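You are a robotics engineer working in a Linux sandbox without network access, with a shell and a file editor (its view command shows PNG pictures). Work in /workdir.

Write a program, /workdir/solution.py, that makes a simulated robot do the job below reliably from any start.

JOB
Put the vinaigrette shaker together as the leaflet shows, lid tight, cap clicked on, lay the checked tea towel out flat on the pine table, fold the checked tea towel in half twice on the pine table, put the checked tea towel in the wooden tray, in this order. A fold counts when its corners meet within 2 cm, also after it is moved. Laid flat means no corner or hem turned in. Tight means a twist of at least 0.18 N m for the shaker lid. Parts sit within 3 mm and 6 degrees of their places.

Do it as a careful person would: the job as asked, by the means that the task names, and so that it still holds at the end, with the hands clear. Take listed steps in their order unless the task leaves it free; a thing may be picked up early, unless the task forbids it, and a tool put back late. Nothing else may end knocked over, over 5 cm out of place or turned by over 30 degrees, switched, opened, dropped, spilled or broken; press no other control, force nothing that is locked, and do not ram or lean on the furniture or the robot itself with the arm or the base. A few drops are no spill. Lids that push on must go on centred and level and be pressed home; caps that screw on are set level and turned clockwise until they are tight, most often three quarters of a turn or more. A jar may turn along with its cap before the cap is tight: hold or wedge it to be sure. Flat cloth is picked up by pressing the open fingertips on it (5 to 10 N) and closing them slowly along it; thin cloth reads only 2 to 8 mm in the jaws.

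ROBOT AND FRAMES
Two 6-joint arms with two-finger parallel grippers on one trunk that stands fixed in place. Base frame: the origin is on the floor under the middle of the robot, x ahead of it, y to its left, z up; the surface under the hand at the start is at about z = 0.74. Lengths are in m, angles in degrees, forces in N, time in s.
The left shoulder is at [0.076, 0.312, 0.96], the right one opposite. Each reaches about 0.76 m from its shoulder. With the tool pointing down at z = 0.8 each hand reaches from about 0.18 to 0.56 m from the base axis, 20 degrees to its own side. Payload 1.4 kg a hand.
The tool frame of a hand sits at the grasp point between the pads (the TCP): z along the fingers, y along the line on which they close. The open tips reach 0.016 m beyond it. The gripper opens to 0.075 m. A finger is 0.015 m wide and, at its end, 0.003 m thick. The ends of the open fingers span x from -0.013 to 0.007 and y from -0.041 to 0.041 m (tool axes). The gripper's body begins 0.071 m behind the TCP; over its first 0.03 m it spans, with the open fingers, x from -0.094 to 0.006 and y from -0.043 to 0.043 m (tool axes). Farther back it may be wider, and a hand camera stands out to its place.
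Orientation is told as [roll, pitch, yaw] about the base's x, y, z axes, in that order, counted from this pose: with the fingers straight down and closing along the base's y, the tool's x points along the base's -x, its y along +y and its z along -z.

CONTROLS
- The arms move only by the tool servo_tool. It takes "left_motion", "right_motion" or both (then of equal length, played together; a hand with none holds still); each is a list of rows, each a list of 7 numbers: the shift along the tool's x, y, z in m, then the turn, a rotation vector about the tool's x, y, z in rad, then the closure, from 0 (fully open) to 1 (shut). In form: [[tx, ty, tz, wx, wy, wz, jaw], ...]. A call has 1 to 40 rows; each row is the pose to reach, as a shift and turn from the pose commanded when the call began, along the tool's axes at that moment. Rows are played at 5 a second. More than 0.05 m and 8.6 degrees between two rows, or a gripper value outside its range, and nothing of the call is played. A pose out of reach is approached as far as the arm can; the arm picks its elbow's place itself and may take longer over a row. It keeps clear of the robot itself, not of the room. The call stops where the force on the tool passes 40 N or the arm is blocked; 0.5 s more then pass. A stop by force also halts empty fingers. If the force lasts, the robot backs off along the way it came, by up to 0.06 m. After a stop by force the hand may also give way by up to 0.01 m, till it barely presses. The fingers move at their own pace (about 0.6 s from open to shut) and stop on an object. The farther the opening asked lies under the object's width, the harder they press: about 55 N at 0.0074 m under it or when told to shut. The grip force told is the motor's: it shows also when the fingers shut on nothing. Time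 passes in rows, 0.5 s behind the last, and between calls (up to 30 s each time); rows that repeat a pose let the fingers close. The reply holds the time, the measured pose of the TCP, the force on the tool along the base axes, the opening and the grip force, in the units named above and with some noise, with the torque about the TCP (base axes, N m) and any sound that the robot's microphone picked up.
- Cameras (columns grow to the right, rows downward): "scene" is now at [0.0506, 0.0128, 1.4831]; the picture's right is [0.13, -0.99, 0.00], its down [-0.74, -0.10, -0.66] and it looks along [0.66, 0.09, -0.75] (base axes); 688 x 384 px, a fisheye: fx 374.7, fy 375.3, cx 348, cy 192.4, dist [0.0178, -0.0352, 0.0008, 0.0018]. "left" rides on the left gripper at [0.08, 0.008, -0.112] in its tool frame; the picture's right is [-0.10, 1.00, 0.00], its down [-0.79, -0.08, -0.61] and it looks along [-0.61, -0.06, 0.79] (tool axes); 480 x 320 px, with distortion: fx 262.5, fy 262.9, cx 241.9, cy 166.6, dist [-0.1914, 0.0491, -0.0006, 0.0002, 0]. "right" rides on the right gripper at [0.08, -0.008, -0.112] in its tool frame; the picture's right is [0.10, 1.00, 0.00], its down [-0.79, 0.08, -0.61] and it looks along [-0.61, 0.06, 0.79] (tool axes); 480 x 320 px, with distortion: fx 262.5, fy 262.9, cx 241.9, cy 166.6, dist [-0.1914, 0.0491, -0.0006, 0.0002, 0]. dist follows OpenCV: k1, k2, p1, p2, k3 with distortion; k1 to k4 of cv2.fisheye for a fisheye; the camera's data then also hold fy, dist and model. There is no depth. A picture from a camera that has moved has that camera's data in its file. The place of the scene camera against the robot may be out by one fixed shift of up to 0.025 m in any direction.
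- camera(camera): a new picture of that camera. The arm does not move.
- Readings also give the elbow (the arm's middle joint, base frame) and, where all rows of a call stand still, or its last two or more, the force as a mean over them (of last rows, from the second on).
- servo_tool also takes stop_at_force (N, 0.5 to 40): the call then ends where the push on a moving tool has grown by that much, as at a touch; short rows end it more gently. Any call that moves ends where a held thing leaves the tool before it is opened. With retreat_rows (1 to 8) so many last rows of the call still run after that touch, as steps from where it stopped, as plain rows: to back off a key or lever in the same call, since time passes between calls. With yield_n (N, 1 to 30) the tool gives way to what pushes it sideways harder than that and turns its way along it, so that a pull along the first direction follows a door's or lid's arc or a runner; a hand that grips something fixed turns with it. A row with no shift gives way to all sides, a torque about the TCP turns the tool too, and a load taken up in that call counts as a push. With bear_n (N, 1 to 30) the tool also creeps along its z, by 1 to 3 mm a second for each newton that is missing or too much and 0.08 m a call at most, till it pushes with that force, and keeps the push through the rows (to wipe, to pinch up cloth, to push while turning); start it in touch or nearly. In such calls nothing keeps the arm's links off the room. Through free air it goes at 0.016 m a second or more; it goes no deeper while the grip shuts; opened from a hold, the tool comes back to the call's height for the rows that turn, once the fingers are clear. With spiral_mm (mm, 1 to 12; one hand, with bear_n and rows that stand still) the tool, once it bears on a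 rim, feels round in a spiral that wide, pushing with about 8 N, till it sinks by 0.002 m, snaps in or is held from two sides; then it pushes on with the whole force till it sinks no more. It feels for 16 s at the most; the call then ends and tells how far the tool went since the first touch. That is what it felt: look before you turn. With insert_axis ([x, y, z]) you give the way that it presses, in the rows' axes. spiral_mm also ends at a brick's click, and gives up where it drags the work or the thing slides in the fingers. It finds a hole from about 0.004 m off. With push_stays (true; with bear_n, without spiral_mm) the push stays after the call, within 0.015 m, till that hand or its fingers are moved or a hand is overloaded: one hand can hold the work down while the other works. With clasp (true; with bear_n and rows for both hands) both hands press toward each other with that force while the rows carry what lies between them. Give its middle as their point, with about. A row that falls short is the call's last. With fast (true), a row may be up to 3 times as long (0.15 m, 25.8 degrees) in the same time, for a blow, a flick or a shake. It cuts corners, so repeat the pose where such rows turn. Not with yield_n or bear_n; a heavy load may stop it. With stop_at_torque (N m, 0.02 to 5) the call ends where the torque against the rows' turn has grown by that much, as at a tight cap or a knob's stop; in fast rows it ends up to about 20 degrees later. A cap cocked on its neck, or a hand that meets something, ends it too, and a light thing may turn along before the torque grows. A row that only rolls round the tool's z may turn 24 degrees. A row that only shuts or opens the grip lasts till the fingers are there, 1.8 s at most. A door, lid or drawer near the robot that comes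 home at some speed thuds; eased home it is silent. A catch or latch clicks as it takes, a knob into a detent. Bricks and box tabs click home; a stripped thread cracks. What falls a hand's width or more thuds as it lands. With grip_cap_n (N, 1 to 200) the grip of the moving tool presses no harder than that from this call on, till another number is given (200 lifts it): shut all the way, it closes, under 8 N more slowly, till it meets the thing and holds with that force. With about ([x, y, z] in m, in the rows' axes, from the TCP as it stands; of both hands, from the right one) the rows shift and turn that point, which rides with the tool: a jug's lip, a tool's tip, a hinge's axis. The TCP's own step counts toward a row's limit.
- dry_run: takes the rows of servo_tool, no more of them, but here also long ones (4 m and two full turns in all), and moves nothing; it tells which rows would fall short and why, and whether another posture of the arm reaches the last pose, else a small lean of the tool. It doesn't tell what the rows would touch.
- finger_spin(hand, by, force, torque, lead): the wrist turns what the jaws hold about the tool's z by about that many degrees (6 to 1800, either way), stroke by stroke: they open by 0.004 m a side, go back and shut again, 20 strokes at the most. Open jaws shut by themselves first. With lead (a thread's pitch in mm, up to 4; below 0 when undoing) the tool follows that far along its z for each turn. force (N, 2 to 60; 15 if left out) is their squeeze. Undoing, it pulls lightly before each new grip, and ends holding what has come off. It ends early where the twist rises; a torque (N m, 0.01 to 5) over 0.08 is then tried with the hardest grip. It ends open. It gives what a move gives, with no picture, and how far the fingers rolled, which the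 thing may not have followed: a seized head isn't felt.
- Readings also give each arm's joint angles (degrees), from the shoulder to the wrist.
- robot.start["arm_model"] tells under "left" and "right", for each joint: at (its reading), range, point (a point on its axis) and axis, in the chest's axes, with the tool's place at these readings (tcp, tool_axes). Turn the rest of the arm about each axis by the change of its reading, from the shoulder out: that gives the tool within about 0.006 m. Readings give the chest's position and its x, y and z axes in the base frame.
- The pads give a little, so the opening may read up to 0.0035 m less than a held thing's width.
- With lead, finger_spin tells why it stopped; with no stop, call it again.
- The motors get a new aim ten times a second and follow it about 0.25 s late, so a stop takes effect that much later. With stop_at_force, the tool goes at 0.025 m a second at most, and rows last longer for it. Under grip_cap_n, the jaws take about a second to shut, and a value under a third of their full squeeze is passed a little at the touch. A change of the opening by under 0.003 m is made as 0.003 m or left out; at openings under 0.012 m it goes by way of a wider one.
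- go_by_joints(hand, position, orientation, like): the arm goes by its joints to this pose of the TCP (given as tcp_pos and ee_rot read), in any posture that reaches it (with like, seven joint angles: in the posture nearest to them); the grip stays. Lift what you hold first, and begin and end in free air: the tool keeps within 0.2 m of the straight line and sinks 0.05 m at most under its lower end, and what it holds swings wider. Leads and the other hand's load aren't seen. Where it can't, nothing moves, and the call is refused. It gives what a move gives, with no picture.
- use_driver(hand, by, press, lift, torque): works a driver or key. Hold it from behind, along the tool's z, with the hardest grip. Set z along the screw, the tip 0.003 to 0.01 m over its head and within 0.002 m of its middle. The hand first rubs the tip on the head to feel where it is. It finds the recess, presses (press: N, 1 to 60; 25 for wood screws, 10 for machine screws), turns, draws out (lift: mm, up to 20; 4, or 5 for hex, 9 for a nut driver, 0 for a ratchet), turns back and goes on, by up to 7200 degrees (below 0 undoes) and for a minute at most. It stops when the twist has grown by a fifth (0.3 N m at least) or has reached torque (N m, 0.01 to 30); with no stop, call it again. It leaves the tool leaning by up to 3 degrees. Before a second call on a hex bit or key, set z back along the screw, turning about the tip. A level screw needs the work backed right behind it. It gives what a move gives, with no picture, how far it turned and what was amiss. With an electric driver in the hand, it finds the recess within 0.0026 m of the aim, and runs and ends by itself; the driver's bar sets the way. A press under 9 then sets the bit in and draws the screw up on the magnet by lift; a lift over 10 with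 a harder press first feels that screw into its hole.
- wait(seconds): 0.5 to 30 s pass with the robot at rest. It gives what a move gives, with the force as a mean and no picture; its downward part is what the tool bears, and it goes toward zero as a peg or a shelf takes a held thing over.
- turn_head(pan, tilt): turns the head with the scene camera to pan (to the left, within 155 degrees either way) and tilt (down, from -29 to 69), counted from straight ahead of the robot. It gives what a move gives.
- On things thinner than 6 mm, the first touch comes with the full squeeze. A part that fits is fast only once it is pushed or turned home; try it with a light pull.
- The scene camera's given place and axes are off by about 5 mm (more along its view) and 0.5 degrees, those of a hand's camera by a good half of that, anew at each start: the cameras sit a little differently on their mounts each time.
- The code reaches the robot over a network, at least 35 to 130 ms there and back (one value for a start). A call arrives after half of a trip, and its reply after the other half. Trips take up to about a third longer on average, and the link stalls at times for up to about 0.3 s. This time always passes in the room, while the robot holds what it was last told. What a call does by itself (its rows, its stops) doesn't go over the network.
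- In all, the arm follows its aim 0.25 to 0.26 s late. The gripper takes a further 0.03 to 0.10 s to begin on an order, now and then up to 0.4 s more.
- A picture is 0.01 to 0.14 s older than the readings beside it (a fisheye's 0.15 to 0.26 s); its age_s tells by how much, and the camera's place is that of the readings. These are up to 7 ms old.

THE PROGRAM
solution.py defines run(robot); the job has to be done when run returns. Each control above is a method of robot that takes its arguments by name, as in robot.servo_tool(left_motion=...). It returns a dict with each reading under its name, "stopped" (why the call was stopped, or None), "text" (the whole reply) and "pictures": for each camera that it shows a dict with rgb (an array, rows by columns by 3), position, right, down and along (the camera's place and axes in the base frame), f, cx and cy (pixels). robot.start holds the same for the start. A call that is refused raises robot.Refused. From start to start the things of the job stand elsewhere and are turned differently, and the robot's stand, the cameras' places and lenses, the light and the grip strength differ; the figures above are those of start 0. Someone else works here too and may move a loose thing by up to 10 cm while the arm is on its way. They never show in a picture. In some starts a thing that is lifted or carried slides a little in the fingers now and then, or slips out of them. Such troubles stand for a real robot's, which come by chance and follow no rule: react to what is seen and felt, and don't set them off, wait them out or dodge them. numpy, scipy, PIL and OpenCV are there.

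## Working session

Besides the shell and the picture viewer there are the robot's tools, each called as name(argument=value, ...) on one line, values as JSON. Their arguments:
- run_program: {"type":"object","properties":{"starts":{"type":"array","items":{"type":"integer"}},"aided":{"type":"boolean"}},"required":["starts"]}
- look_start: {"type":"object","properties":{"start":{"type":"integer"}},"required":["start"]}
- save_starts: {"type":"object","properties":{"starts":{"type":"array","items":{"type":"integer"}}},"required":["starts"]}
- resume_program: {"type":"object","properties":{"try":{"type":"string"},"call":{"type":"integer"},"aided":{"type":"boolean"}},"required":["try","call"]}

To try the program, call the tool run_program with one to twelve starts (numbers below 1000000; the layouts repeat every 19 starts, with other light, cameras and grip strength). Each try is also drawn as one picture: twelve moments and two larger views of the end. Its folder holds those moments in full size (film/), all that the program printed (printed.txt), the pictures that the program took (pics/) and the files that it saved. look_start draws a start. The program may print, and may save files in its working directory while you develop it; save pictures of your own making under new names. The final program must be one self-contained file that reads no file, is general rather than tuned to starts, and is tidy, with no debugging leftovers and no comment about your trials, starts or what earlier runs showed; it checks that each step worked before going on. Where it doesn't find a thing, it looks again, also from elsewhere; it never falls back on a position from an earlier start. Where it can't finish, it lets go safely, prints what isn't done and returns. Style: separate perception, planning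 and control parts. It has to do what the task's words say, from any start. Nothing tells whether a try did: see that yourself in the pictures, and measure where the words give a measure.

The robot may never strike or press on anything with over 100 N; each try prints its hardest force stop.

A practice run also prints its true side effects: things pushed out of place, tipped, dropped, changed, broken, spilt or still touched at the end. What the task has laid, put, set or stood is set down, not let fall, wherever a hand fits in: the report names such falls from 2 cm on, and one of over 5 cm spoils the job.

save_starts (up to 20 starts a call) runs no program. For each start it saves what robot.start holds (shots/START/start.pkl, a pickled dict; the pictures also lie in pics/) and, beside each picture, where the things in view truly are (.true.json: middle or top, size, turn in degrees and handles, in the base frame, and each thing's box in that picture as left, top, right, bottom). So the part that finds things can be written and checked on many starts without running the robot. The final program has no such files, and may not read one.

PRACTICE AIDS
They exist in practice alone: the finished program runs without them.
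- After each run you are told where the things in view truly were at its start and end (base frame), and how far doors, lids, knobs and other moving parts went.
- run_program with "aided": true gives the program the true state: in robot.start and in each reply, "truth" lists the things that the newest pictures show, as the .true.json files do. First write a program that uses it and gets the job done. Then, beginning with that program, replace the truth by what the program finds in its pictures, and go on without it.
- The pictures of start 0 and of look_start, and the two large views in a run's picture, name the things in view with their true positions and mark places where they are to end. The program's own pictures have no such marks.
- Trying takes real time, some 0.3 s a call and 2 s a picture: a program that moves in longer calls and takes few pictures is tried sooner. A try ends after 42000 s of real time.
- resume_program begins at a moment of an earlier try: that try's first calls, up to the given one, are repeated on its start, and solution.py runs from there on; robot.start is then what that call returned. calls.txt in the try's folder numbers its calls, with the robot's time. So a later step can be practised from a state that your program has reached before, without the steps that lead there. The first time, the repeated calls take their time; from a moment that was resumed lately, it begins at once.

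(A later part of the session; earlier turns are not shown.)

```bash
cd /workdir/dev; cat src/32_cloth_planning.py; cat z3.py
```

```text
TIPS = vec(-0.001, 0, 0.016)
USUAL_TOWEL, NEAREST_HEM = (0.35, 0.49), 0.235
PRESS_DEPTH = 0.025


def plan_spread(layout):
    """Where the towel is to lie, with a long hem toward the robot: off the tray, and off the board if it can be."""
    options, paper = [], cKDTree(WORKTOP.points(0)[layout.leaflet][:, :2])
    tray, board = (slab.outline(0.02)[0] for slab in (layout.tray, layout.board))
    for y, yaw in itertools.product(np.arange(-0.25, 0.1, 0.005), range(-6, 7, 2)):
        spread = Slab(vec(NEAREST_HEM + USUAL_TOWEL[0] / 2, y), yaw, USUAL_TOWEL)
        wants = (3 * (0.03 - spread.distance(tray).min()), 0.025 - spread.distance(board).min(),
                 0.06 - paper.query(spread.outline(0.03)[0])[0].min())
        options.append((np.square(np.maximum(wants, 0)).sum() + (yaw / 300) ** 2 + (y / 30) ** 2, spread))
    return best(options)


def room_beyond(layout, spread):
    """How far from the middle of its place, away from the robot, the towel may hang without touching the leaflet."""
    paper = (WORKTOP.points(0)[layout.leaflet][:, :2] - spread.centre) @ spread.axes.T
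    ahead = paper[abs(paper[:, 1]) < spread.size[1] / 2 + 0.02, 0]
    return min(ahead.min(initial=1.0) - 0.015, 0.615 - spread.centre[0])


def lane(layout):
    """Between which values of y the pine is bare, from the tray to the board."""
    return layout.tray.corners()[:, 1].max(), layout.board.corners()[:, 1].min()


def tips_at(point, axes):
    """The tool's pose in which the fingertips stand on a point."""
    return Pose(point - axes @ TIPS + UP * 0.007 * abs(axes[2, 0]), axes)


def yaw_of(pose):
    """The yaw that a tool would have if it were swung to point down."""
    return bearing(-(rotation_between(pose.R[:, 2], -UP) @ pose.R[:, 0]))


def lean_of(pose):
    return unit(at_height(pose.R[:, 2], 0)) * angle_between(pose.R[:, 2], -UP)


@dataclass
class Station:
    """Where a hand that carries cloth is to have its fingertips, and its yaw.

    `lean` is the level vector, in degrees, along which it would like to point its fingers.
    """
    point: np.ndarray
    yaw: float
    lean: np.ndarray

    def toward(self, other, share):
        return Station(*(a + (b - a) * share for a, b in zip(vars(self).values(), vars(other).values())))

    @property
    def fingers(self):
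        return rotation(np.cross(self.lean, UP)) @ -UP


UPRIGHT = np.zeros(3)


def station_of(arm):
    """The station of an arm's target. The yaw is counted on from the arm's outward bearing."""
    pose, out = arm.target, arm.outward(arm.target.p)
    return Station(pose.to_base(TIPS), out + wrap(yaw_of(pose) - out), lean_of(pose))


@dataclass
class Grip:
    """How a hand took the cloth: its station, the bearing from there into the cloth, and how high the table read."""
    taken: Station
    inward: float
    sag: float

    def station(self, point, inward, lean=UPRIGHT):
        """The station at a point in which the cloth leaves the fingers as it did, but at the bearing `inward`."""
        turn = wrap(inward - self.inward)
        return Station(point + UP * self.sag, self.taken.yaw + turn, rotation(UP * turn) @ self.taken.lean + lean)


def subdivided(ways):
    """The ways, {arm: [Station]}, from where the arms are and in short steps that they take together."""
    ways = {arm: [station_of(arm)] + way for arm, way in ways.items()}
    counts = np.max([[math.ceil(max(norm(b.point - a.point) / 0.04, abs(b.yaw - a.yaw) / 15, 0.5))
                      for a, b in zip(way, way[1:])] for way in ways.values()], axis=0)
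    return {arm: [a.toward(b, k / count) for a, b, count in zip(way, way[1:], counts) for k in range(1, count + 1)]
            for arm, way in ways.items()}


def strain(arms, postures, stations):
    """How much {arm: joint angles} miss {arm: Station} and crowd the robot itself, as residuals."""
    residuals, postures = [], {arm: postures.get(arm, arm.goal) for arm in arms}
    for arm, station in stations.items():
        pose = arm.chain.true_pose(postures[arm], arm.errors)
        body, wrist = pose.to_base(BODY_CORNERS), pose.to_base(Chain.WRIST) - arm.chain.base
        residuals += [(pose.to_base(TIPS) - station.point) / 0.0002, wrap(yaw_of(pose) - station.yaw) / 2,
                      (pose.R[:, 2] - station.fingers) / 0.4,
                      np.maximum(vec(0.06, 0.035) - wrist @ heading(postures[arm][0]), 0) / (0.004, 0.0004),
                      np.maximum(10 - np.minimum(postures[arm] - Chain.LOW, Chain.HIGH - postures[arm]), 0) / 1.5,
                      np.maximum(0.012 - body_gaps(arm.chain.balls(postures[arm])), 0) / 0.002,
                      np.maximum(0.012 - np.minimum(platform_gaps(body), body[:, 2] - TABLE - TRAY_HEIGHT), 0) / 0.002]
    return vec(*residuals, np.maximum(0.036 - arm_gaps(postures), 0) / 0.004)


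def plan_carry(arms, ways):
    """The poses along {arm: [Station]}. The hands lean as far as reach and the room between them call for."""
    tracks, routes, count = subdivided(ways), {arm: [] for arm in ways}, len(ways)
    low, high = np.tile(Chain.LOW + 2, count), np.tile(Chain.HIGH - 2, count)
    joints = np.clip(vec(*(arm.goal for arm in tracks)), low + 0.1, high - 0.1)
    for stations in zip(*tracks.values()):
        stations, last = dict(zip(tracks, stations)), joints
        joints = least_squares(lambda q: vec(strain(arms, dict(zip(tracks, q.reshape(-1, 6))), stations), (q - last) / 40),
                               last, bounds=(low, high), x_scale=10, ftol=1e-3, max_nfev=25).x
        for (arm, station), q in zip(stations.items(), joints.reshape(-1, 6)):
            routes[arm].append(arm.chain.true_pose(q, arm.errors))
            if norm(routes[arm][-1].to_base(TIPS) - station.point) > 0.03:
                raise Trouble(f"the {arm.name} arm does not reach {np.round(station.point, 2)}")
    return routes


def footing(layout, point, margin=0.008):
    """The point on the table, or on the board where that lies within a margin."""
    return at_height(point, TABLE + BOARD_HEIGHT * (layout.board.distance(point) < margin))


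def plan_pinch(arms, arm, point, yaws, room, gap):
    """A pose with both fingertips level on a point, at one of the yaws, a list of (cost, yaw); or None."""
    options, point = [], footing(room.layout, point)
    for (cost, yaw), pitch in itertools.product(yaws, (0, 8, -8, 16, -16, 24, -24, 32, -32, 40, -40)):
        pose = tips_at(point, tool_axes(yaw, pitch))
        cost += abs(pitch) / 24 + (pitch / 24) ** 2 + awkwardness(arm, pose, room, gap, sink=PRESS_DEPTH)
        if cost < math.inf:
            spare = min(arm_gap(arms, {arm: each}) for each in (pose, pose.raised(0.04)))
            options.append((cost + 8 * max(1 - spare / 0.04, 0) if spare > 0.005 else math.inf, pose))
    return best(options)


def astride(corner, facing=None):
    """The yaws at which the fingers stand on either side of a corner; by choice with the camera
    over the cloth if `facing` is true, and on the other side if it is false."""
    inward = bearing(corner.inward)
    return [(abs(turn) / 12 + 6 * (facing is not None and facing != (side == 180)), inward + side + turn)
            for side in (0, 180) for turn in (0, 15, -15, 30, -30, 45, -45)]


def first_corners(cloth):
    """Where to take a heap, in the order of how likely each place is one of the towel's own corners."""
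    if not len(cloth.contour):
        return []
    corners = sorted(cloth.corners, key=lambda corner: (not corner.sound, corner.angle > 105, abs(corner.angle - 90) if corner.sound else -corner.tip[0]))
    tips = [replace(tip, inward=heading(way + 180)) for way in (0, -90, 90, 180) if (tip := cloth.tip_toward(heading(way)))]
    lies_ahead = np.ptp(cloth.contour[:, 0]) > np.ptp(cloth.contour[:, 1])
    return [corner for corner in corners if corner.sound] + tips[:int(lies_ahead)] + corners + tips


def upper_half(cloth, left, right):
    """Which half lies on top when the towel trails toward the robot, doubled between corners at these two points.

    It is the one whose stripes show in the middle: 1 if its corner lies to the left, -1 to the right, 0 if unsure.
    """
    way = bearing(left - right)
    checks = (cloth.checks - (left + right)[:2] / 2) @ np.array([heading(way)[:2], heading(way + 90)[:2]]).T
    checks = checks[(abs(checks[:, 0]) < 0.13) & (checks[:, 1] < 0.08)]
    pairs = cKDTree(checks).query_pairs(1.3 * CHECK, output_type="ndarray")
    slants = np.angle((checks[pairs[:, 1]] - checks[pairs[:, 0]]) @ (1, 1j), deg=True) % 180
    families = [slants[abs(slants - middle) < 30] for middle in (45, 135)]
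    if min(map(len, families)) < 4:
        return 0
    skew = 180 - sum(map(np.median, families))
    trace("upper", skew)  #DBG
    return int(np.sign(skew)) if abs(skew) > 4 else 0


def third_corner(cloth, held, upper):
    """The corner of the upper half when the towel is doubled between two hands at {arm: point}.

    Returns the arm that a short hem joins to it, and the corner; None if it does not show.
    """
    options = []
    for corner, (arm, other) in itertools.product(cloth.corners, itertools.permutations(held)):
        if arm.side != -upper and 0.38 < norm(corner.tip - held[other]) < 0.49 and 0.18 < norm(corner.tip - held[arm]) < 0.36:
            run = len(cloth.run_to(corner).points)
            trace("third", arm.name, round(corner.angle), corner.sound, run, near_truth(corner.tip, 0.03))  #DBG
            options.append((-run if run >= (4 if upper else 18) else math.inf, (arm, corner)))
    return best(options)


def plan_landing(arms, arm, station, onward, room):
    """The station, leant so that both fingertips stand level on the table and can go on by a shift."""
    pose = plan_pinch(arms, arm, station.point + onward, [(abs(turn) / 8, station.yaw + turn) for turn in (0, 15, -15, 30, -30)], room, 0.05)
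    if pose is None:
        return station
    return Station(station.point, station.yaw + wrap(yaw_of(pose) - station.yaw), lean_of(pose))


def plan_setting_down(layout, stations):
    """The ways on which hands at {arm: Station} draw a towel to the middle of the bare pine."""
    middle, points = np.mean(lane(layout)), [station.point for station in stations.values()]
    half = min(norm(points[0] - points[-1]) / 2, 0.2)
    asides = (half, half) if len(points) > 1 else (-0.08, 0.1)
    return {arm: [replace(station, point=at_height(station.point, max(station.point[2], TABLE + 0.12)))]
            + [Station(vec(x, middle + arm.side * aside, TABLE + height), np.clip(station.yaw, -70, 70), UPRIGHT)
               for x, aside, height in zip((0.34, 0.46), asides, (0.3, 0.08))] for arm, station in stations.items()}


@dataclass
class Ridge:
    """Where a hand gathers a sheet along its edge: at a spot counted from the middle, and `inset` in from there at the
    bearing `inward` from the sheet's axis. The fingers point `pitch` degrees, give or take `leeway`, into the cloth."""
    spot: np.ndarray
    inward: float
    inset: float = 0.012
    pitch: float = 0
    leeway: float = 22


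def plan_ridge(arm, point, inward, room, gap, pitch, leeway):
    """A pose that gathers the cloth along a hem, with the fingers pointing about `pitch` into the cloth; or None."""
    for turns in ((0,), (5, -5), (10, -10)):
        poses = [(lean * side, tips_at(footing(room.layout, point), tool_axes(inward + turn + 90 - 90 * side, lean)))
                 for turn, side, lean in itertools.product(turns, (1, -1), range(-42, 43, 3))]
        if choice := best((((lean - pitch) / leeway) ** 2 + 0.5 * awkwardness(arm, pose, room, gap, sink=PRESS_DEPTH), pose)
                          for lean, pose in poses):
            return choice
    return None


def hovering(arm, pose):
    """The pose over another from which the hand's camera has a good view of what lies about the fingertips' place."""
    averted = max(-pose.R[2, 0], 0)
    swung = pose.turned(rotation(pose.R[:, 1] * 24 * averted), pose.to_base(Chain.WRIST)).shifted(vec(0, 0.04 * averted * arm.side, 0))
    return overhead(arm, swung, pose.p[2] + 0.065)


def plan_look(arm, point, inward, room):
    """A pose in which the hand's camera is right over a corner of the cloth, by choice with its gripper off the bearing `inward`."""
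    options = []
    for yaw, pitch, height in itertools.product(range(-180, 180, 15), (26, 20, 14), (0.21, 0.24)):
        axes = tool_axes(yaw, -pitch)
        pose = Pose(point + rotation(axes[:, 1] * (pitch - 26)) @ UP * height - axes @ arm.mount.p, axes)
        options.append((awkwardness(arm, pose, room, WIDEST) - pitch / 12 + height / 0.05 - min(abs(wrap(yaw - inward)), 90) / 45, pose))
    if best(options) is None:
        raise Trouble("the towel's corners are out of reach")
    return best(options)


def any_yaw(arm, point):
    return [(abs(turn) / 45, arm.outward(point) + turn) for turn in range(-90, 91, 15)]


def plan_stroke(arms, arm, corner, room, gap):
    """The poses of fingertips that start on the cloth and turn a raised corner outward and down; or None."""
    for last in (0.012, 0.02):
        end = corner.tip + corner.inward * last
        if pose := plan_pinch(arms, arm, end, any_yaw(arm, end), room, gap):
            arc = (0.06, 0), (0.058, 0.005), (0.046, 0.006), (0.037, 0.014), (0.027, 0.018), (last + 0.005, 0.014), (last, 0.007), (last, 0)
            return [pose.shifted(footing(room.layout, corner.tip + corner.inward * inside, 0.02 if height else 0.008)
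                                 - footing(room.layout, end) + UP * height) for inside, height in arc]
    return None


def plan_slide(arms, start, goal, thickness, room):
    """Slides a flat thing from one Slab to another with shut fingers. Returns the arm and its poses.

    The fingers press on the line along which the table's friction acts, so that the thing turns without being twisted.
    """
    turn, size = wrap(goal.yaw - start.yaw) + 1e-6, vec(start.size)
    shift = (goal.centre - start.centre + 1e-5) @ (1, 1j) / (np.exp(1j * math.radians(turn)) - 1)
    moves = [(shift * (np.exp(1j * math.radians(angle)) - 1), angle) for angle in np.linspace(0, turn, 7)]
    slabs = [Slab(start.centre + (move.real, move.imag), start.yaw + angle, size) for move, angle in moves]
    course = start.axes @ (-shift.imag, shift.real) * math.radians(turn)
    spots = np.array(list(itertools.product(np.linspace(-1, 1, 7), repeat=2))) * (size / 2 - 0.028)
    costs = abs(cross2(spots, unit(course)) - (0.27 * norm(size)) ** 2 * math.radians(turn) / norm(course)) / 0.015 - spots @ unit(course) / 0.04
    arm, options = arms[int(start.centre[1] < 0.15)], []
    for index, pitch, swing in itertools.product(np.argsort(costs)[:16], (0, 14, 28), (0, 40, -40, 80, -80)):
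        poses = [tips_at(point, tool_axes(swing + slab.yaw - slabs[3].yaw, pitch, arm.outward(point)))
                 for slab in slabs for point in [slab.at(*spots[index], TABLE + thickness)]]
        cost = max(awkwardness(arm, pose, room, 0.008, sink=PRESS_DEPTH) for pose in poses[::3])
        options.append((cost + costs[index] + pitch / 14, poses))
    if best(options) is None:
        raise Trouble("there is no way to slide it there")
    return arm, best(options)


def giving_way(arms, holder, other, poses):
    """The pose in which a hand keeps its fingertips where they are and leaves the other arm room for its poses."""
    stations, postures = {holder: station_of(holder)}, [other.joints_for(pose) for pose in poses]
    fit = least_squares(lambda q: vec(*(strain(arms, {holder: q, other: posture}, stations) for posture in postures)),
                        np.clip(holder.goal, Chain.LOW + 2.1, Chain.HIGH - 2.1), bounds=(Chain.LOW + 2, Chain.HIGH - 2),
                        x_scale=10, ftol=1e-3, max_nfev=40)
    return holder.chain.true_pose(fit.x, holder.errors)


def rolled(pose, angle):
    """The pose, tipped about its fingertips so that one finger comes down and the other goes up."""
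    return pose.turned(rotation(unit(np.cross(pose.R[:, 1], UP)) * angle), pose.to_base(TIPS))


def draping(height, tension):
    """How far short of its end a hand is that holds cloth at this height, with the weight of `tension` pulling it back."""
    hanging = math.sqrt(height * height + 2 * height * tension)
    return hanging - tension * math.asinh(hanging / tension)


def laying(drop, run_in, doubt, drag=0.028):
    """The (distance from the end, height) stations of hands that lay out cloth which hangs `drop` below them.

    They glide in over `run_in`, through the heights at which the hem may touch, so that the table draws it out instead
    of turning it under. Then they go `drag` farther than the cloth is long, so that it stays taut.
    """
    glide = [(-run_in, doubt + 0.03), (-run_in, doubt), (-min(drag, 0.1 * run_in), -doubt)]
    stations = [(ahead - drop, drop + height) for ahead, height in glide]
    for height in np.arange(drop - doubt - 0.03, 0.025, -0.025):
        ahead = -drag * math.sqrt(height / drop) - draping(height, 0.4 * (drop - height))
        stations.append((max(ahead, stations[-1][0]), height))
    return stations + [(0, 0.008)]


def scooping(point, yaw, gap):
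    """The pose of a right hand that reaches under a hem which runs at the bearing `yaw`, with its lower fingertip on a point.

    The fingers slant along the hem, which keeps the hand's camera off the robot.
    """
    axes = tool_axes(yaw, 45, yaw + 90) @ rotation(vec(0, 18, 0))
    return Pose(point - axes @ (TIPS - vec(0, gap / 2 + 0.002, 0)), axes)


def folding_over(rise, end):
    """The (distance from the lower edge, height, slope) stations of an edge that is laid back over cloth that lies.

    The more they `rise`, the longer the upper half gets.
    """
    return [(0.2, 0.165 + rise, 90), (0.11, 0.124 + rise, 72), (0.056, 0.068 + rise / 2, 32), (end, 0.016, 0), (end - 0.002, 0.009, 0)]
real_run=run; _repeated=repeated; _print=print; FAILED=[]
def print(s,*a):
    if str(s)[0] in '[r' or str(s).startswith(('Stopped','It may')): _print(s,*a)
def repeated(rig,step,recover,tries):
    if tries<6: return _repeated(rig,step,recover,tries)
    try:
        if not FAILED: _repeated(rig,step,recover,4)
    except Exception: FAILED.append(1); trace('SHAKER FAILED',traceback.format_exc()[-250:],level=0); withdraw(rig)
def body(robot):
    global RNG
    RNG=np.random.default_rng(int(robot.start['pictures']['scene']['rgb'].sum())); real_run(robot)
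Rig.PATIENCE=1330; _call=Rig.call; OVER=[]
def call(s,name,**a):
    if s.time>1600 and not OVER: OVER.append(1); raise GaveUp('time')
    return _call(s,name,**a)
Rig.call=call
def low_hem():
    RIG[0].look(); c=C(); c=c[np.argsort(c[:,2])]; return mm(norm(c[0]-c[1])),mm(c[:2,2]-TABLE)
_st=Spreader.stretch
def shake(self,kind,span,trailing):
    arms=self.rig.arms; way,n,A={'x':(0,5,0.07),'X':(0,3,0.075),'y':(90,4,0.06)}[kind]; push=self.pull(2); ends=[]
    for s in (-1,1):
        r=plan_carry(arms,{a:[replace(station_of(a),point=station_of(a).point+heading(self.place.yaw+way)*A*s)] for a in arms}); ends.append({a:a.joints_for(r[a][-1]) for a in arms})
    sh=np.sin(2*np.pi*np.arange(1,n*(3+(n<5))+1)/n)
    self.rig.ROW_SHIFT,self.rig.ROW_TURN=0.145,25
    try:
        with contextlib.suppress(Dropped): self.rig.play({a:[Step(a.goal+(ends[int(s>0)][a]-a.goal)*abs(s),a.gap,push[a]) for s in sh] for a in arms},hold=9,free=False,fast=True)
    finally: del self.rig.ROW_SHIFT,self.rig.ROW_TURN
    self.check_grips()
def stretch(self,station,trailing):
    span=_st(self,station,trailing)
    if trailing:
        self.abreast([(-0.01,0.4)],span,trailing,2,hold=5); out=[low_hem()]
        for kind in RNG.permutation(list('xXy')):
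            if out[-1][0]>478 and len(out)>1: break
            shake(self,kind,span,trailing); out+=[str(kind),low_hem()]
        trace('shake',terse(mm(span),*out)); span=_st(self,station,trailing)
    return span
Spreader.stretch=stretch
_lay=FirstFold.lay
def lay(self,span,drop):
    low, high = lane(self.layout)
    crease, along = vec(0.42, min(low + 0.39, high - 0.06, 0.06), TABLE), heading(self.WAY)
    outward = {arm: heading(self.WAY + 90 * arm.side) for arm in self.rig.arms}
    push = {arm: way * self.PULL for arm, way in outward.items()}
    for k in range(4 if self.rig.time<1080 else 0):
        lean,drift,tilt,run=pick(0,40,70),pick(-0.02,0.02),pick(-0.008,0.008),pick(0.04,0.09)
        stations=laying(drop,run,0.015)
        ways = {arm: [self.grips[arm].station(crease + way * span / 2 + along * ahead + UP * (height+arm.side*tilt*min(height/drop,1)) + vec(drift*np.clip((height-drop+0.09)/0.105,0,1),0,0), bearing(-way), -along * np.interp(height,(0.02,0.1),(40,lean)))
                      for ahead, height in stations] for arm, way in outward.items()}
        self.carry({arm: way[:1] for arm, way in ways.items()}, 0.025, hold=5, push=push)
        leans=[round(lean_of(a.pose)@-along) for a in ways]; self.rig.look(); h=fold_truth(self.WAY-90,True)
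        self.carry({arm: way[1:] for arm, way in ways.items()}, 0.012, push=push)
        self.rig.look(); trace('exp1',lean,*mm((drift,tilt,run)),*leans,fold_truth(self.WAY-90,True),'hang',h)
        self.carry({arm: way[-3:1:-2] for arm, way in ways.items()}, 0.025, hold=0, push=push)
    _lay(self,span,drop)
FirstFold.lay=lay
```

```bash
cd /workdir/dev; cat src/40_control.py src/50_job.py src/70_run.py
```

```text
# ======================================================================================
# Control
# ======================================================================================

class Arm:
    """One arm: its calibration, its last reading, and the aim that its servo holds."""

    def __init__(self, name, start):
        self.name = name
        self.side = 1 if name == "left" else -1
        self.chain = Chain(self.side)
        self.errors = np.zeros(9)
        self.read(start)
        self.rated_mount = self.chain.forward(self.q).inverse().then(camera_pose(start["pictures"][name]))
        self.mount = self.rated_mount
        self.aim, self.goal = self.q.copy(), self.q.copy()
        self.course = np.zeros(6)
        self.trim = np.zeros((2, 6))
        self.unsure = np.ones(6, bool)
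        self.gap = self.opening
        self.load = np.zeros(3)

    def read(self, reply):
        axes = Rotation.from_euler("xyz", reply[self.name + "_ee_rot"], degrees=True).as_matrix()
        self.q = (np.delete(reply[self.name + "_joint angles"], 2) - (0, 0, 0, 0, 90, 0)) * (-self.side, 1, 1, 1, self.side, -self.side)
        self.refine(Pose(vec(reply[self.name + "_tcp_pos"]), axes @ FINGERS_DOWN))
        self.force = vec(reply.get(self.name + "_mean force", reply[self.name + "_force"]))
        self.torque = vec(reply[self.name + "_torque"])
        self.opening = reply[self.name + "_opening"]

    def refine(self, reading):
        """The reading of the tool's pose tells the joint angles more finely, unless the wrist is right over the arm's base."""
        q = self.chain.inverse(reading)
        if q is not None and abs(q - self.q).max() < 3:
            self.q = q

    @property
    def pose(self):
        return self.chain.true_pose(self.q, self.errors)

    @property
    def target(self):
        """The pose that the arm was last sent to."""
        return self.chain.true_pose(self.goal, self.errors)

    def joints_for(self, pose):
        return self.chain.reading_for(pose, self.errors)

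    def margin(self, pose):
        return self.chain.margin(self.joints_for(pose))

    def outward(self, point):
        """The bearing of a point from this arm's base."""
        return bearing(point - self.chain.base)

    def lead(self, q, course):
        """What the aim has to be ahead by for joints that move the way of `course`."""
        trim = np.where(course > 0, self.trim[0], self.trim[1])
        return course * self.chain.play(q) + abs(course) * trim

    def learn(self, run_in):
        """After a move through free air, takes in how far the joints really trailed."""
        moved = (run_in * self.course > 0.5) & (abs(self.course) > 0.99)
        miss = np.where(moved, self.aim - self.q - self.lead(self.q, self.course), 0)
        astray = self.unsure | (abs(miss) > 1)
        self.aim = self.aim - np.where(astray, miss, 0)
        for row, way in enumerate((self.course > 0, self.course < 0)):
            self.trim[row] = np.clip(self.trim[row] + np.where(way & ~astray, 0.7 * miss, 0), -1, 1)
        self.unsure &= ~moved

    def check_aim(self):
        """Long moves magnify small errors. Where the joints trail by more than friction explains, the aim is set right."""
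        aim = self.q + self.lead(self.q, self.course) + self.chain.deflection(self.q, self.load)
        if abs(self.aim - aim).max() > 3 and norm(self.force + self.load) < 5:
            trace("aim", self.name, (self.aim - aim).round(1))  #DBG
            self.aim = aim
            self.unsure[:] = True

    def lose_aim(self):
        """The robot has set a new aim by itself: it is guessed from the force on the tool."""
        self.aim = self.q + self.chain.deflection(self.q, -self.force * (norm(self.force) > 4))
        self.goal = self.q.copy()
        self.course, self.load = np.zeros(6), np.zeros(3)
        self.unsure[:] = True


@dataclass
class Step:
    """One row for one arm: joint angles, the opening, and the force that the tool pushes with."""
    q: np.ndarray
    gap: float
    push: np.ndarray


class Rig:
    """Moves the arms to true poses and takes pictures with true camera poses."""

    ROW_SHIFT, ROW_TURN = 0.048, 8.3
    PATIENCE = 1700

    def __init__(self, robot):
        self.robot = robot
        self.left, self.right = self.arms = Arm("left", robot.start), Arm("right", robot.start)
        self.scene_error = np.zeros(6)
        self.sounds, self.time = [], 0.0
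        RIG[0] = self  #DBG

    def other(self, arm):
        return self.left if arm is self.right else self.right

    def call(self, name, **arguments):
        try:
            reply = getattr(self.robot, name)(**arguments)
        except self.robot.Refused as refusal:
            raise Trouble(f"a call was refused: {refusal}") from refusal
        self.time = reply["time"]
        for arm in self.arms:
            arm.read(reply)
        self.sounds += [line for line in reply["text"].splitlines() if line.startswith("heard")]
        return reply

    def has_time(self, seconds=0):
        return self.time + seconds < self.PATIENCE

    def look(self, arm=None):
        """A picture by this arm's camera, or by the scene camera."""
        name = arm.name if arm else "scene"
        picture = self.robot.camera(camera=name)["pictures"][name]
        if arm is None:
            return View(picture, corrected(camera_pose(picture), self.scene_error))
        arm.refine(camera_pose(picture).then(arm.rated_mount.inverse()))
        return View(picture, arm.pose.then(arm.mount), arm.q, arm.pose)

    def play(self, tracks, hold=2, free=True, **options):
        """Plays tracks of equal length, {arm: [Step]}. Tells whether a stop asked for in `options` came."""
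        rows = {arm: self._rows(arm, steps + steps[-1:] * hold) for arm, steps in tracks.items()}
        rows = self._refined(rows)
        count = len(next(iter(rows.values()))) - 1
        for first in range(0, count, 40):
            batch = {arm: track[first:first + 41] for arm, track in rows.items()}
            motions = {arm.name + "_motion": self._relative(arm, track) for arm, track in batch.items()}
            for arm, track in batch.items():
                arm.aim, arm.course, step = track[-1]
                arm.goal, arm.gap, arm.load = step.q, step.gap, step.push
            if self._servo(list(batch), motions, options):
                return True
            for arm, track in batch.items():
                if free:
                    arm.check_aim()
                if "bear_n" in options:
                    arm.lose_aim()
                elif free and hold and first + 40 >= count and not arm.load.any() and norm(arm.force) < 4:
                    arm.learn(arm.goal - track[max(len(track) - hold - 5, 0)][2].q)
        return False

    def _servo(self, arms, motions, options):
        reply = self.call("servo_tool", **motions, **options)
        stopped = reply["stopped"]
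        if stopped or "out of reach" in reply["text"]:
            for arm in arms:
                arm.lose_aim()
        if max(map(float, re.findall(r"short by ([\d.]+) m", reply["text"])), default=0) > 0.012:
            raise Trouble("the arm fell short of its way")
        if stopped and "left the tool" in stopped:
            raise Dropped(stopped)
        if stopped and not {"stop_at_force", "stop_at_torque"} & set(options):
            raise Trouble(f"the arm was stopped: {stopped}")
        return bool(stopped)

    @staticmethod
    def _rows(arm, steps):
        """The aims that make the soft, sticky joints pass through the steps."""
        rows, course, last = [(arm.aim, arm.course, Step(arm.goal, arm.gap, arm.load))], arm.course, arm.goal
        for step in steps:
            course = np.clip(course + (step.q - last) / 0.06, -1, 1)
            last = step.q
            aim = step.q + arm.lead(step.q, course) + arm.chain.deflection(step.q, step.push)
            rows.append((np.clip(aim, Chain.LOW + 0.5, Chain.HIGH - 0.5), course, step))
        return rows

    def _refined(self, rows):
        """Splits rows that are longer than the servo takes."""
        parts = 1
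        for arm, track in rows.items():
            poses = [arm.chain.forward(row[0]) for row in track]
            sizes = [max(norm(b.p - a.p) / self.ROW_SHIFT, norm(rotvec_of(a.R.T @ b.R)) / self.ROW_TURN)
                     for a, b in zip(poses, poses[1:])]
            parts = np.maximum(parts, np.ceil(sizes)).astype(int)
        return {arm: track[:1] + [(a[0] + (b[0] - a[0]) * k / n, b[1], b[2])
                                  for a, b, n in zip(track, track[1:], parts) for k in range(1, n + 1)]
                for arm, track in rows.items()}

    def _relative(self, arm, track):
        origin = arm.chain.forward(track[0][0]).inverse()
        rows = []
        for aim, _, step in track[1:]:
            pose = origin.then(arm.chain.forward(aim))
            closure = min(max(1 - step.gap / WIDEST, 0), 1)
            rows.append(vec(pose.p, np.radians(rotvec_of(pose.R)), closure).tolist())
        return rows

    def follow(self, routes, pace=0.03, gap=None, push=None, least=1, **options):
        """Takes the arms together along {arm: [Pose]}, by their joints from pose to pose."""
        knots = {}
        for arm, poses in routes.items():
            usable = {0: arm.goal, **{k: q for k, q in enumerate(map(arm.joints_for, poses), 1) if arm.chain.margin(q) >= 0}}
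            if len(poses) not in usable:
                raise Trouble(f"a pose is out of the {arm.name} arm's reach")
            knots[arm] = np.array([np.interp(range(len(poses) + 1), list(usable), column) for column in zip(*usable.values())]).T
        lengths = np.max([[self._length(arm, a, b, pace) for a, b in zip(q, q[1:])]
                          for arm, q in knots.items()], axis=0)
        marks = np.r_[0, np.cumsum(lengths + 1e-6)]
        count = max(least, math.ceil(marks[-1]) + (marks[-1] > 2))
        shares = np.arange(1, count + 1) / count
        places = marks[-1] * (shares - 0.06 * np.sin(2 * np.pi * shares))
        tracks = {}
        for arm, q in knots.items():
            joints = np.array([np.interp(places, marks, column) for column in q.T]).T
            end_gap = arm.gap if gap is None else gap
            end_push = np.zeros(3) if push is None else push[arm]
            tracks[arm] = [Step(row, arm.gap + (end_gap - arm.gap) * share, arm.load + (end_push - arm.load) * share)
                           for row, share in zip(joints, shares)]
        return self.play(tracks, **options)

    @staticmethod
    def _length(arm, a, b, pace):
        """The number of rows that the way between two postures takes."""
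        poses = [arm.chain.forward(a + (b - a) * share) for share in (0, 0.5, 1)]
        return sum(max(norm(v.p - u.p) / pace, norm(rotvec_of(u.R.T @ v.R)) / 5.8) for u, v in zip(poses, poses[1:]))

    def straight(self, goals, **options):
        """Takes the tools together in straight lines to {arm: Pose}."""
        count = max(math.ceil(max(norm(pose.p - arm.target.p) / 0.02, norm(rotvec_of(arm.target.R.T @ pose.R)) / 8))
                    for arm, pose in goals.items()) or 1
        return self.follow({arm: [arm.target.toward(pose, k / count) for k in range(1, count + 1)]
                            for arm, pose in goals.items()}, **options)

    def settle(self, goals, within=0.001, tries=6, way=-UP):
        """Works off what friction has left between the tools and {arm: Pose}, across `way`.

        Tiny moves stick and slip, so the joints back off and ease in again, from the side that
        suits a further move along `way`.
        """
        for attempt in range(tries + 1):
            tracks = {}
            for arm, pose in goals.items():
                wanted, error = arm.joints_for(pose), pose.p - arm.pose.p
                if norm(error - 0.7 * way * (error @ way)) > within * (1 + attempt / 8) or abs(wanted - arm.q).max() > 1:
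                    run_in = wanted - arm.joints_for(pose.shifted(-0.008 * way))
                    run_in = np.where(run_in < -0.1, -1, 1) * np.clip(abs(run_in), 0.8, 2)
                    tracks[arm] = [Step(wanted - run_in * share, arm.gap, np.zeros(3))
                                   for share in (1.0, 1.1, 1.1, 1.1, 1.03, 0.55, 0.22, 0.07, 0)]
            trace("settle", [round(1000 * norm((pose.p - arm.pose.p)[:2]), 1) for arm, pose in goals.items()], level=2)  #DBG
            if not tracks or attempt == tries:
                break
            self.play(tracks)

    def nudge(self, goals):
        """Moves the aims of pressing tools a little, by just as much as takes their targets to {arm: Pose}."""
        motions = {}
        for arm, pose in goals.items():
            change = arm.joints_for(pose) - arm.goal
            track = [(arm.aim + change * share, arm.course, Step(arm.goal, arm.gap, arm.load)) for share in (0, 1, 1, 1, 1)]
            arm.aim, arm.goal = arm.aim + change, arm.goal + change
            motions[arm.name + "_motion"] = self._relative(arm, track)
        self._servo(list(goals), motions, {})

    def grip(self, arms, gap, rows=1, hold=2, **options):
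        """Sets the opening while the arms keep their aims."""
        motions = {}
        for arm in arms:
            gaps = np.linspace(arm.gap, gap, rows + 1)[1:].tolist() + [gap] * hold
            motions[arm.name + "_motion"] = [[0.0] * 6 + [min(max(1 - g / WIDEST, 0), 1)] for g in gaps]
            arm.gap = gap
        self._servo(arms, motions, options)

    def relax(self, *arms):
        """Stops pushing, where the tools are."""
        self.follow({arm: [arm.pose] for arm in arms}, least=3, free=False)

    def travel(self, arm, pose, height=OVERHEAD, **options):
        """Goes up, over everything at this height, and down to a pose; short ways stay as low as their ends."""
        if norm((pose.p - arm.target.p)[:2]) < 0.02:
            height = max(pose.p[2], arm.target.p[2])
        if arm.target.p[2] < height - 0.02:
            top = overhead(arm, arm.target, height)
            self.straight({arm: top}, hold=0)
        self.follow({arm: [overhead(arm, pose, height), pose]}, **options)


# ======================================================================================
# The job
# ======================================================================================

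SETBACKS = Trouble, ArithmeticError, AttributeError, LookupError, TypeError, ValueError


def report(trouble):
    print(f"Setback: {trouble}.")
    trace("TROUBLE", round(RIG[0].time), str(trouble)[:50], [f.name for f in traceback.extract_tb(trouble.__traceback__)[2:5]], level=0); isinstance(trouble, Trouble) or trace(traceback.format_exc())  #DBG


def park(rig, *arms):
    rig.follow({arm: [parking(arm)] for arm in arms or rig.arms}, pace=0.04, gap=WIDEST)


def withdraw(rig):
    """Opens the hands, takes them up and parks them, from wherever a trouble has left them."""
    for arm in sorted(rig.arms, key=lambda arm: -arm.pose.p[2]):
        for _ in range(3):
            with contextlib.suppress(Trouble):
                if norm(arm.pose.p - parking(arm).p) > 0.03 or arm.gap < WIDEST:
                    rig.grip([arm], WIDEST)
                    rig.travel(arm, parking(arm))
                break


def calibrate(rig):
    """Calibrates arms and cameras. Returns the table's layout and the views of the board."""
    park(rig)
    rig.call("turn_head", pan=0, tilt=58)
    overview = rig.look()
    board, tray = find_board(overview), find_tray(overview)
    if board is None or tray is None:
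        raise Trouble("the board or the tray is not to be seen")
    fit = Calibration(rig.arms, board, tray)
    fit.add(None, overview, fit.BOARD, fit.TRAY)
    tours = {rig.right: [(pose, fit.TRAY) for pose in tray_viewpoints(rig.right, tray)], rig.left: []}
    for arm, tour in tours.items():
        for pose, slab in tour + [(pose, fit.BOARD) for pose in board_viewpoints(arm, board)]:
            rig.follow({arm: [pose]}, hold=3)
            fit.add(arm, rig.look(arm), slab)
        park(rig, arm)
    fit.solve((40, 25, 12, 6), [fit.BOARD])
    fit.solve((16, 10, 6, 3, 3), [fit.BOARD, fit.TRAY])
    trace("calibrated", fit.x.round(1), [fit.support(arm) for arm in (None, *rig.arms)])  #DBG
    keep("fit", rig.arms, board, tray)  #DBG
    rig.scene_error = fit.scene_error(fit.x)
    for arm in rig.arms:
        arm.errors, arm.mount = fit.errors(arm, fit.x), fit.mount(arm, fit.x)
    for shot in fit.shots:
        shot.view.pose = fit.camera(shot.arm, shot.view, fit.x)
    layout = Layout(overview, fit.slab(fit.BOARD, fit.x), fit.slab(fit.TRAY, fit.x))
    return layout, [shot.view for shot in fit.shots if fit.BOARD in shot.cues]


def repeated(rig, step, recover, tries):
    """Does a step, and after a setback recovers and begins it again."""
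    while tries and rig.has_time(-700):
        try:
            return step()
        except SETBACKS as trouble:
            report(trouble)
            recover()
            tries -= 1
    raise GaveUp("a step keeps failing")


def stages(rig):
    """Does the job, and yields the name of each stage as it is begun."""
    yield STAGES[0]
    layout, views = repeated(rig, lambda: calibrate(rig), lambda: withdraw(rig), 3)
    shaker = ShakerJob(rig, layout, views)
    PARTS[0] = shaker.parts  #DBG
    for step in shaker.steps():
        checkpoint(step.__name__, rig, (layout, shaker.parts))  #DBG
        repeated(rig, step, shaker.free_hands, 6)
    withdraw(rig)
    rig.look(); trace("shaker", round(rig.time), truths("lid", "cap"), level=0)  #DBG
    spreader = Spreader(rig, layout, shaker.parts.values())
    for attempt in itertools.count():
        yield STAGES[1]
        sheet = spreader.spread(anew=attempt > 0)
        first, second, stower = (kind(rig, layout, shaker.parts.values(), sheet.phase) for kind in (FirstFold, SecondFold, Stower))
        set_layers()  #DBG
        trace("flat", round(rig.time), terse(mm(C()[:, 2] - TABLE), *sides()[1:8:2]), level=0)  #DBG
        with contextlib.suppress(*SETBACKS):
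            yield STAGES[2]
            sheet = second.persist(second.fold, first.persist(first.fold, sheet, OPEN), HALVED)
            yield STAGES[3]
            stower.persist(stower.stow, sheet, QUARTERED)
            break
    yield STAGES[4]
    repeated(rig, stower.restore_board, stower.free_hands, 2)


STAGES = ("put the shaker together", "lay the towel out flat", "fold the towel twice", "put the towel in the tray",
          "see that the board is in its place")


def run(robot):
    rig, stage = Rig(robot), STAGES[0]
    try:
        for stage in stages(rig):
            print(f"Next: {stage}.")
    except GaveUp as reason:
        print(f"Stopped, as {reason}. Not done: {'; '.join(STAGES[STAGES.index(stage):])}.")
    else:
        print("The job is done.")
    finally:
        withdraw(rig)
```

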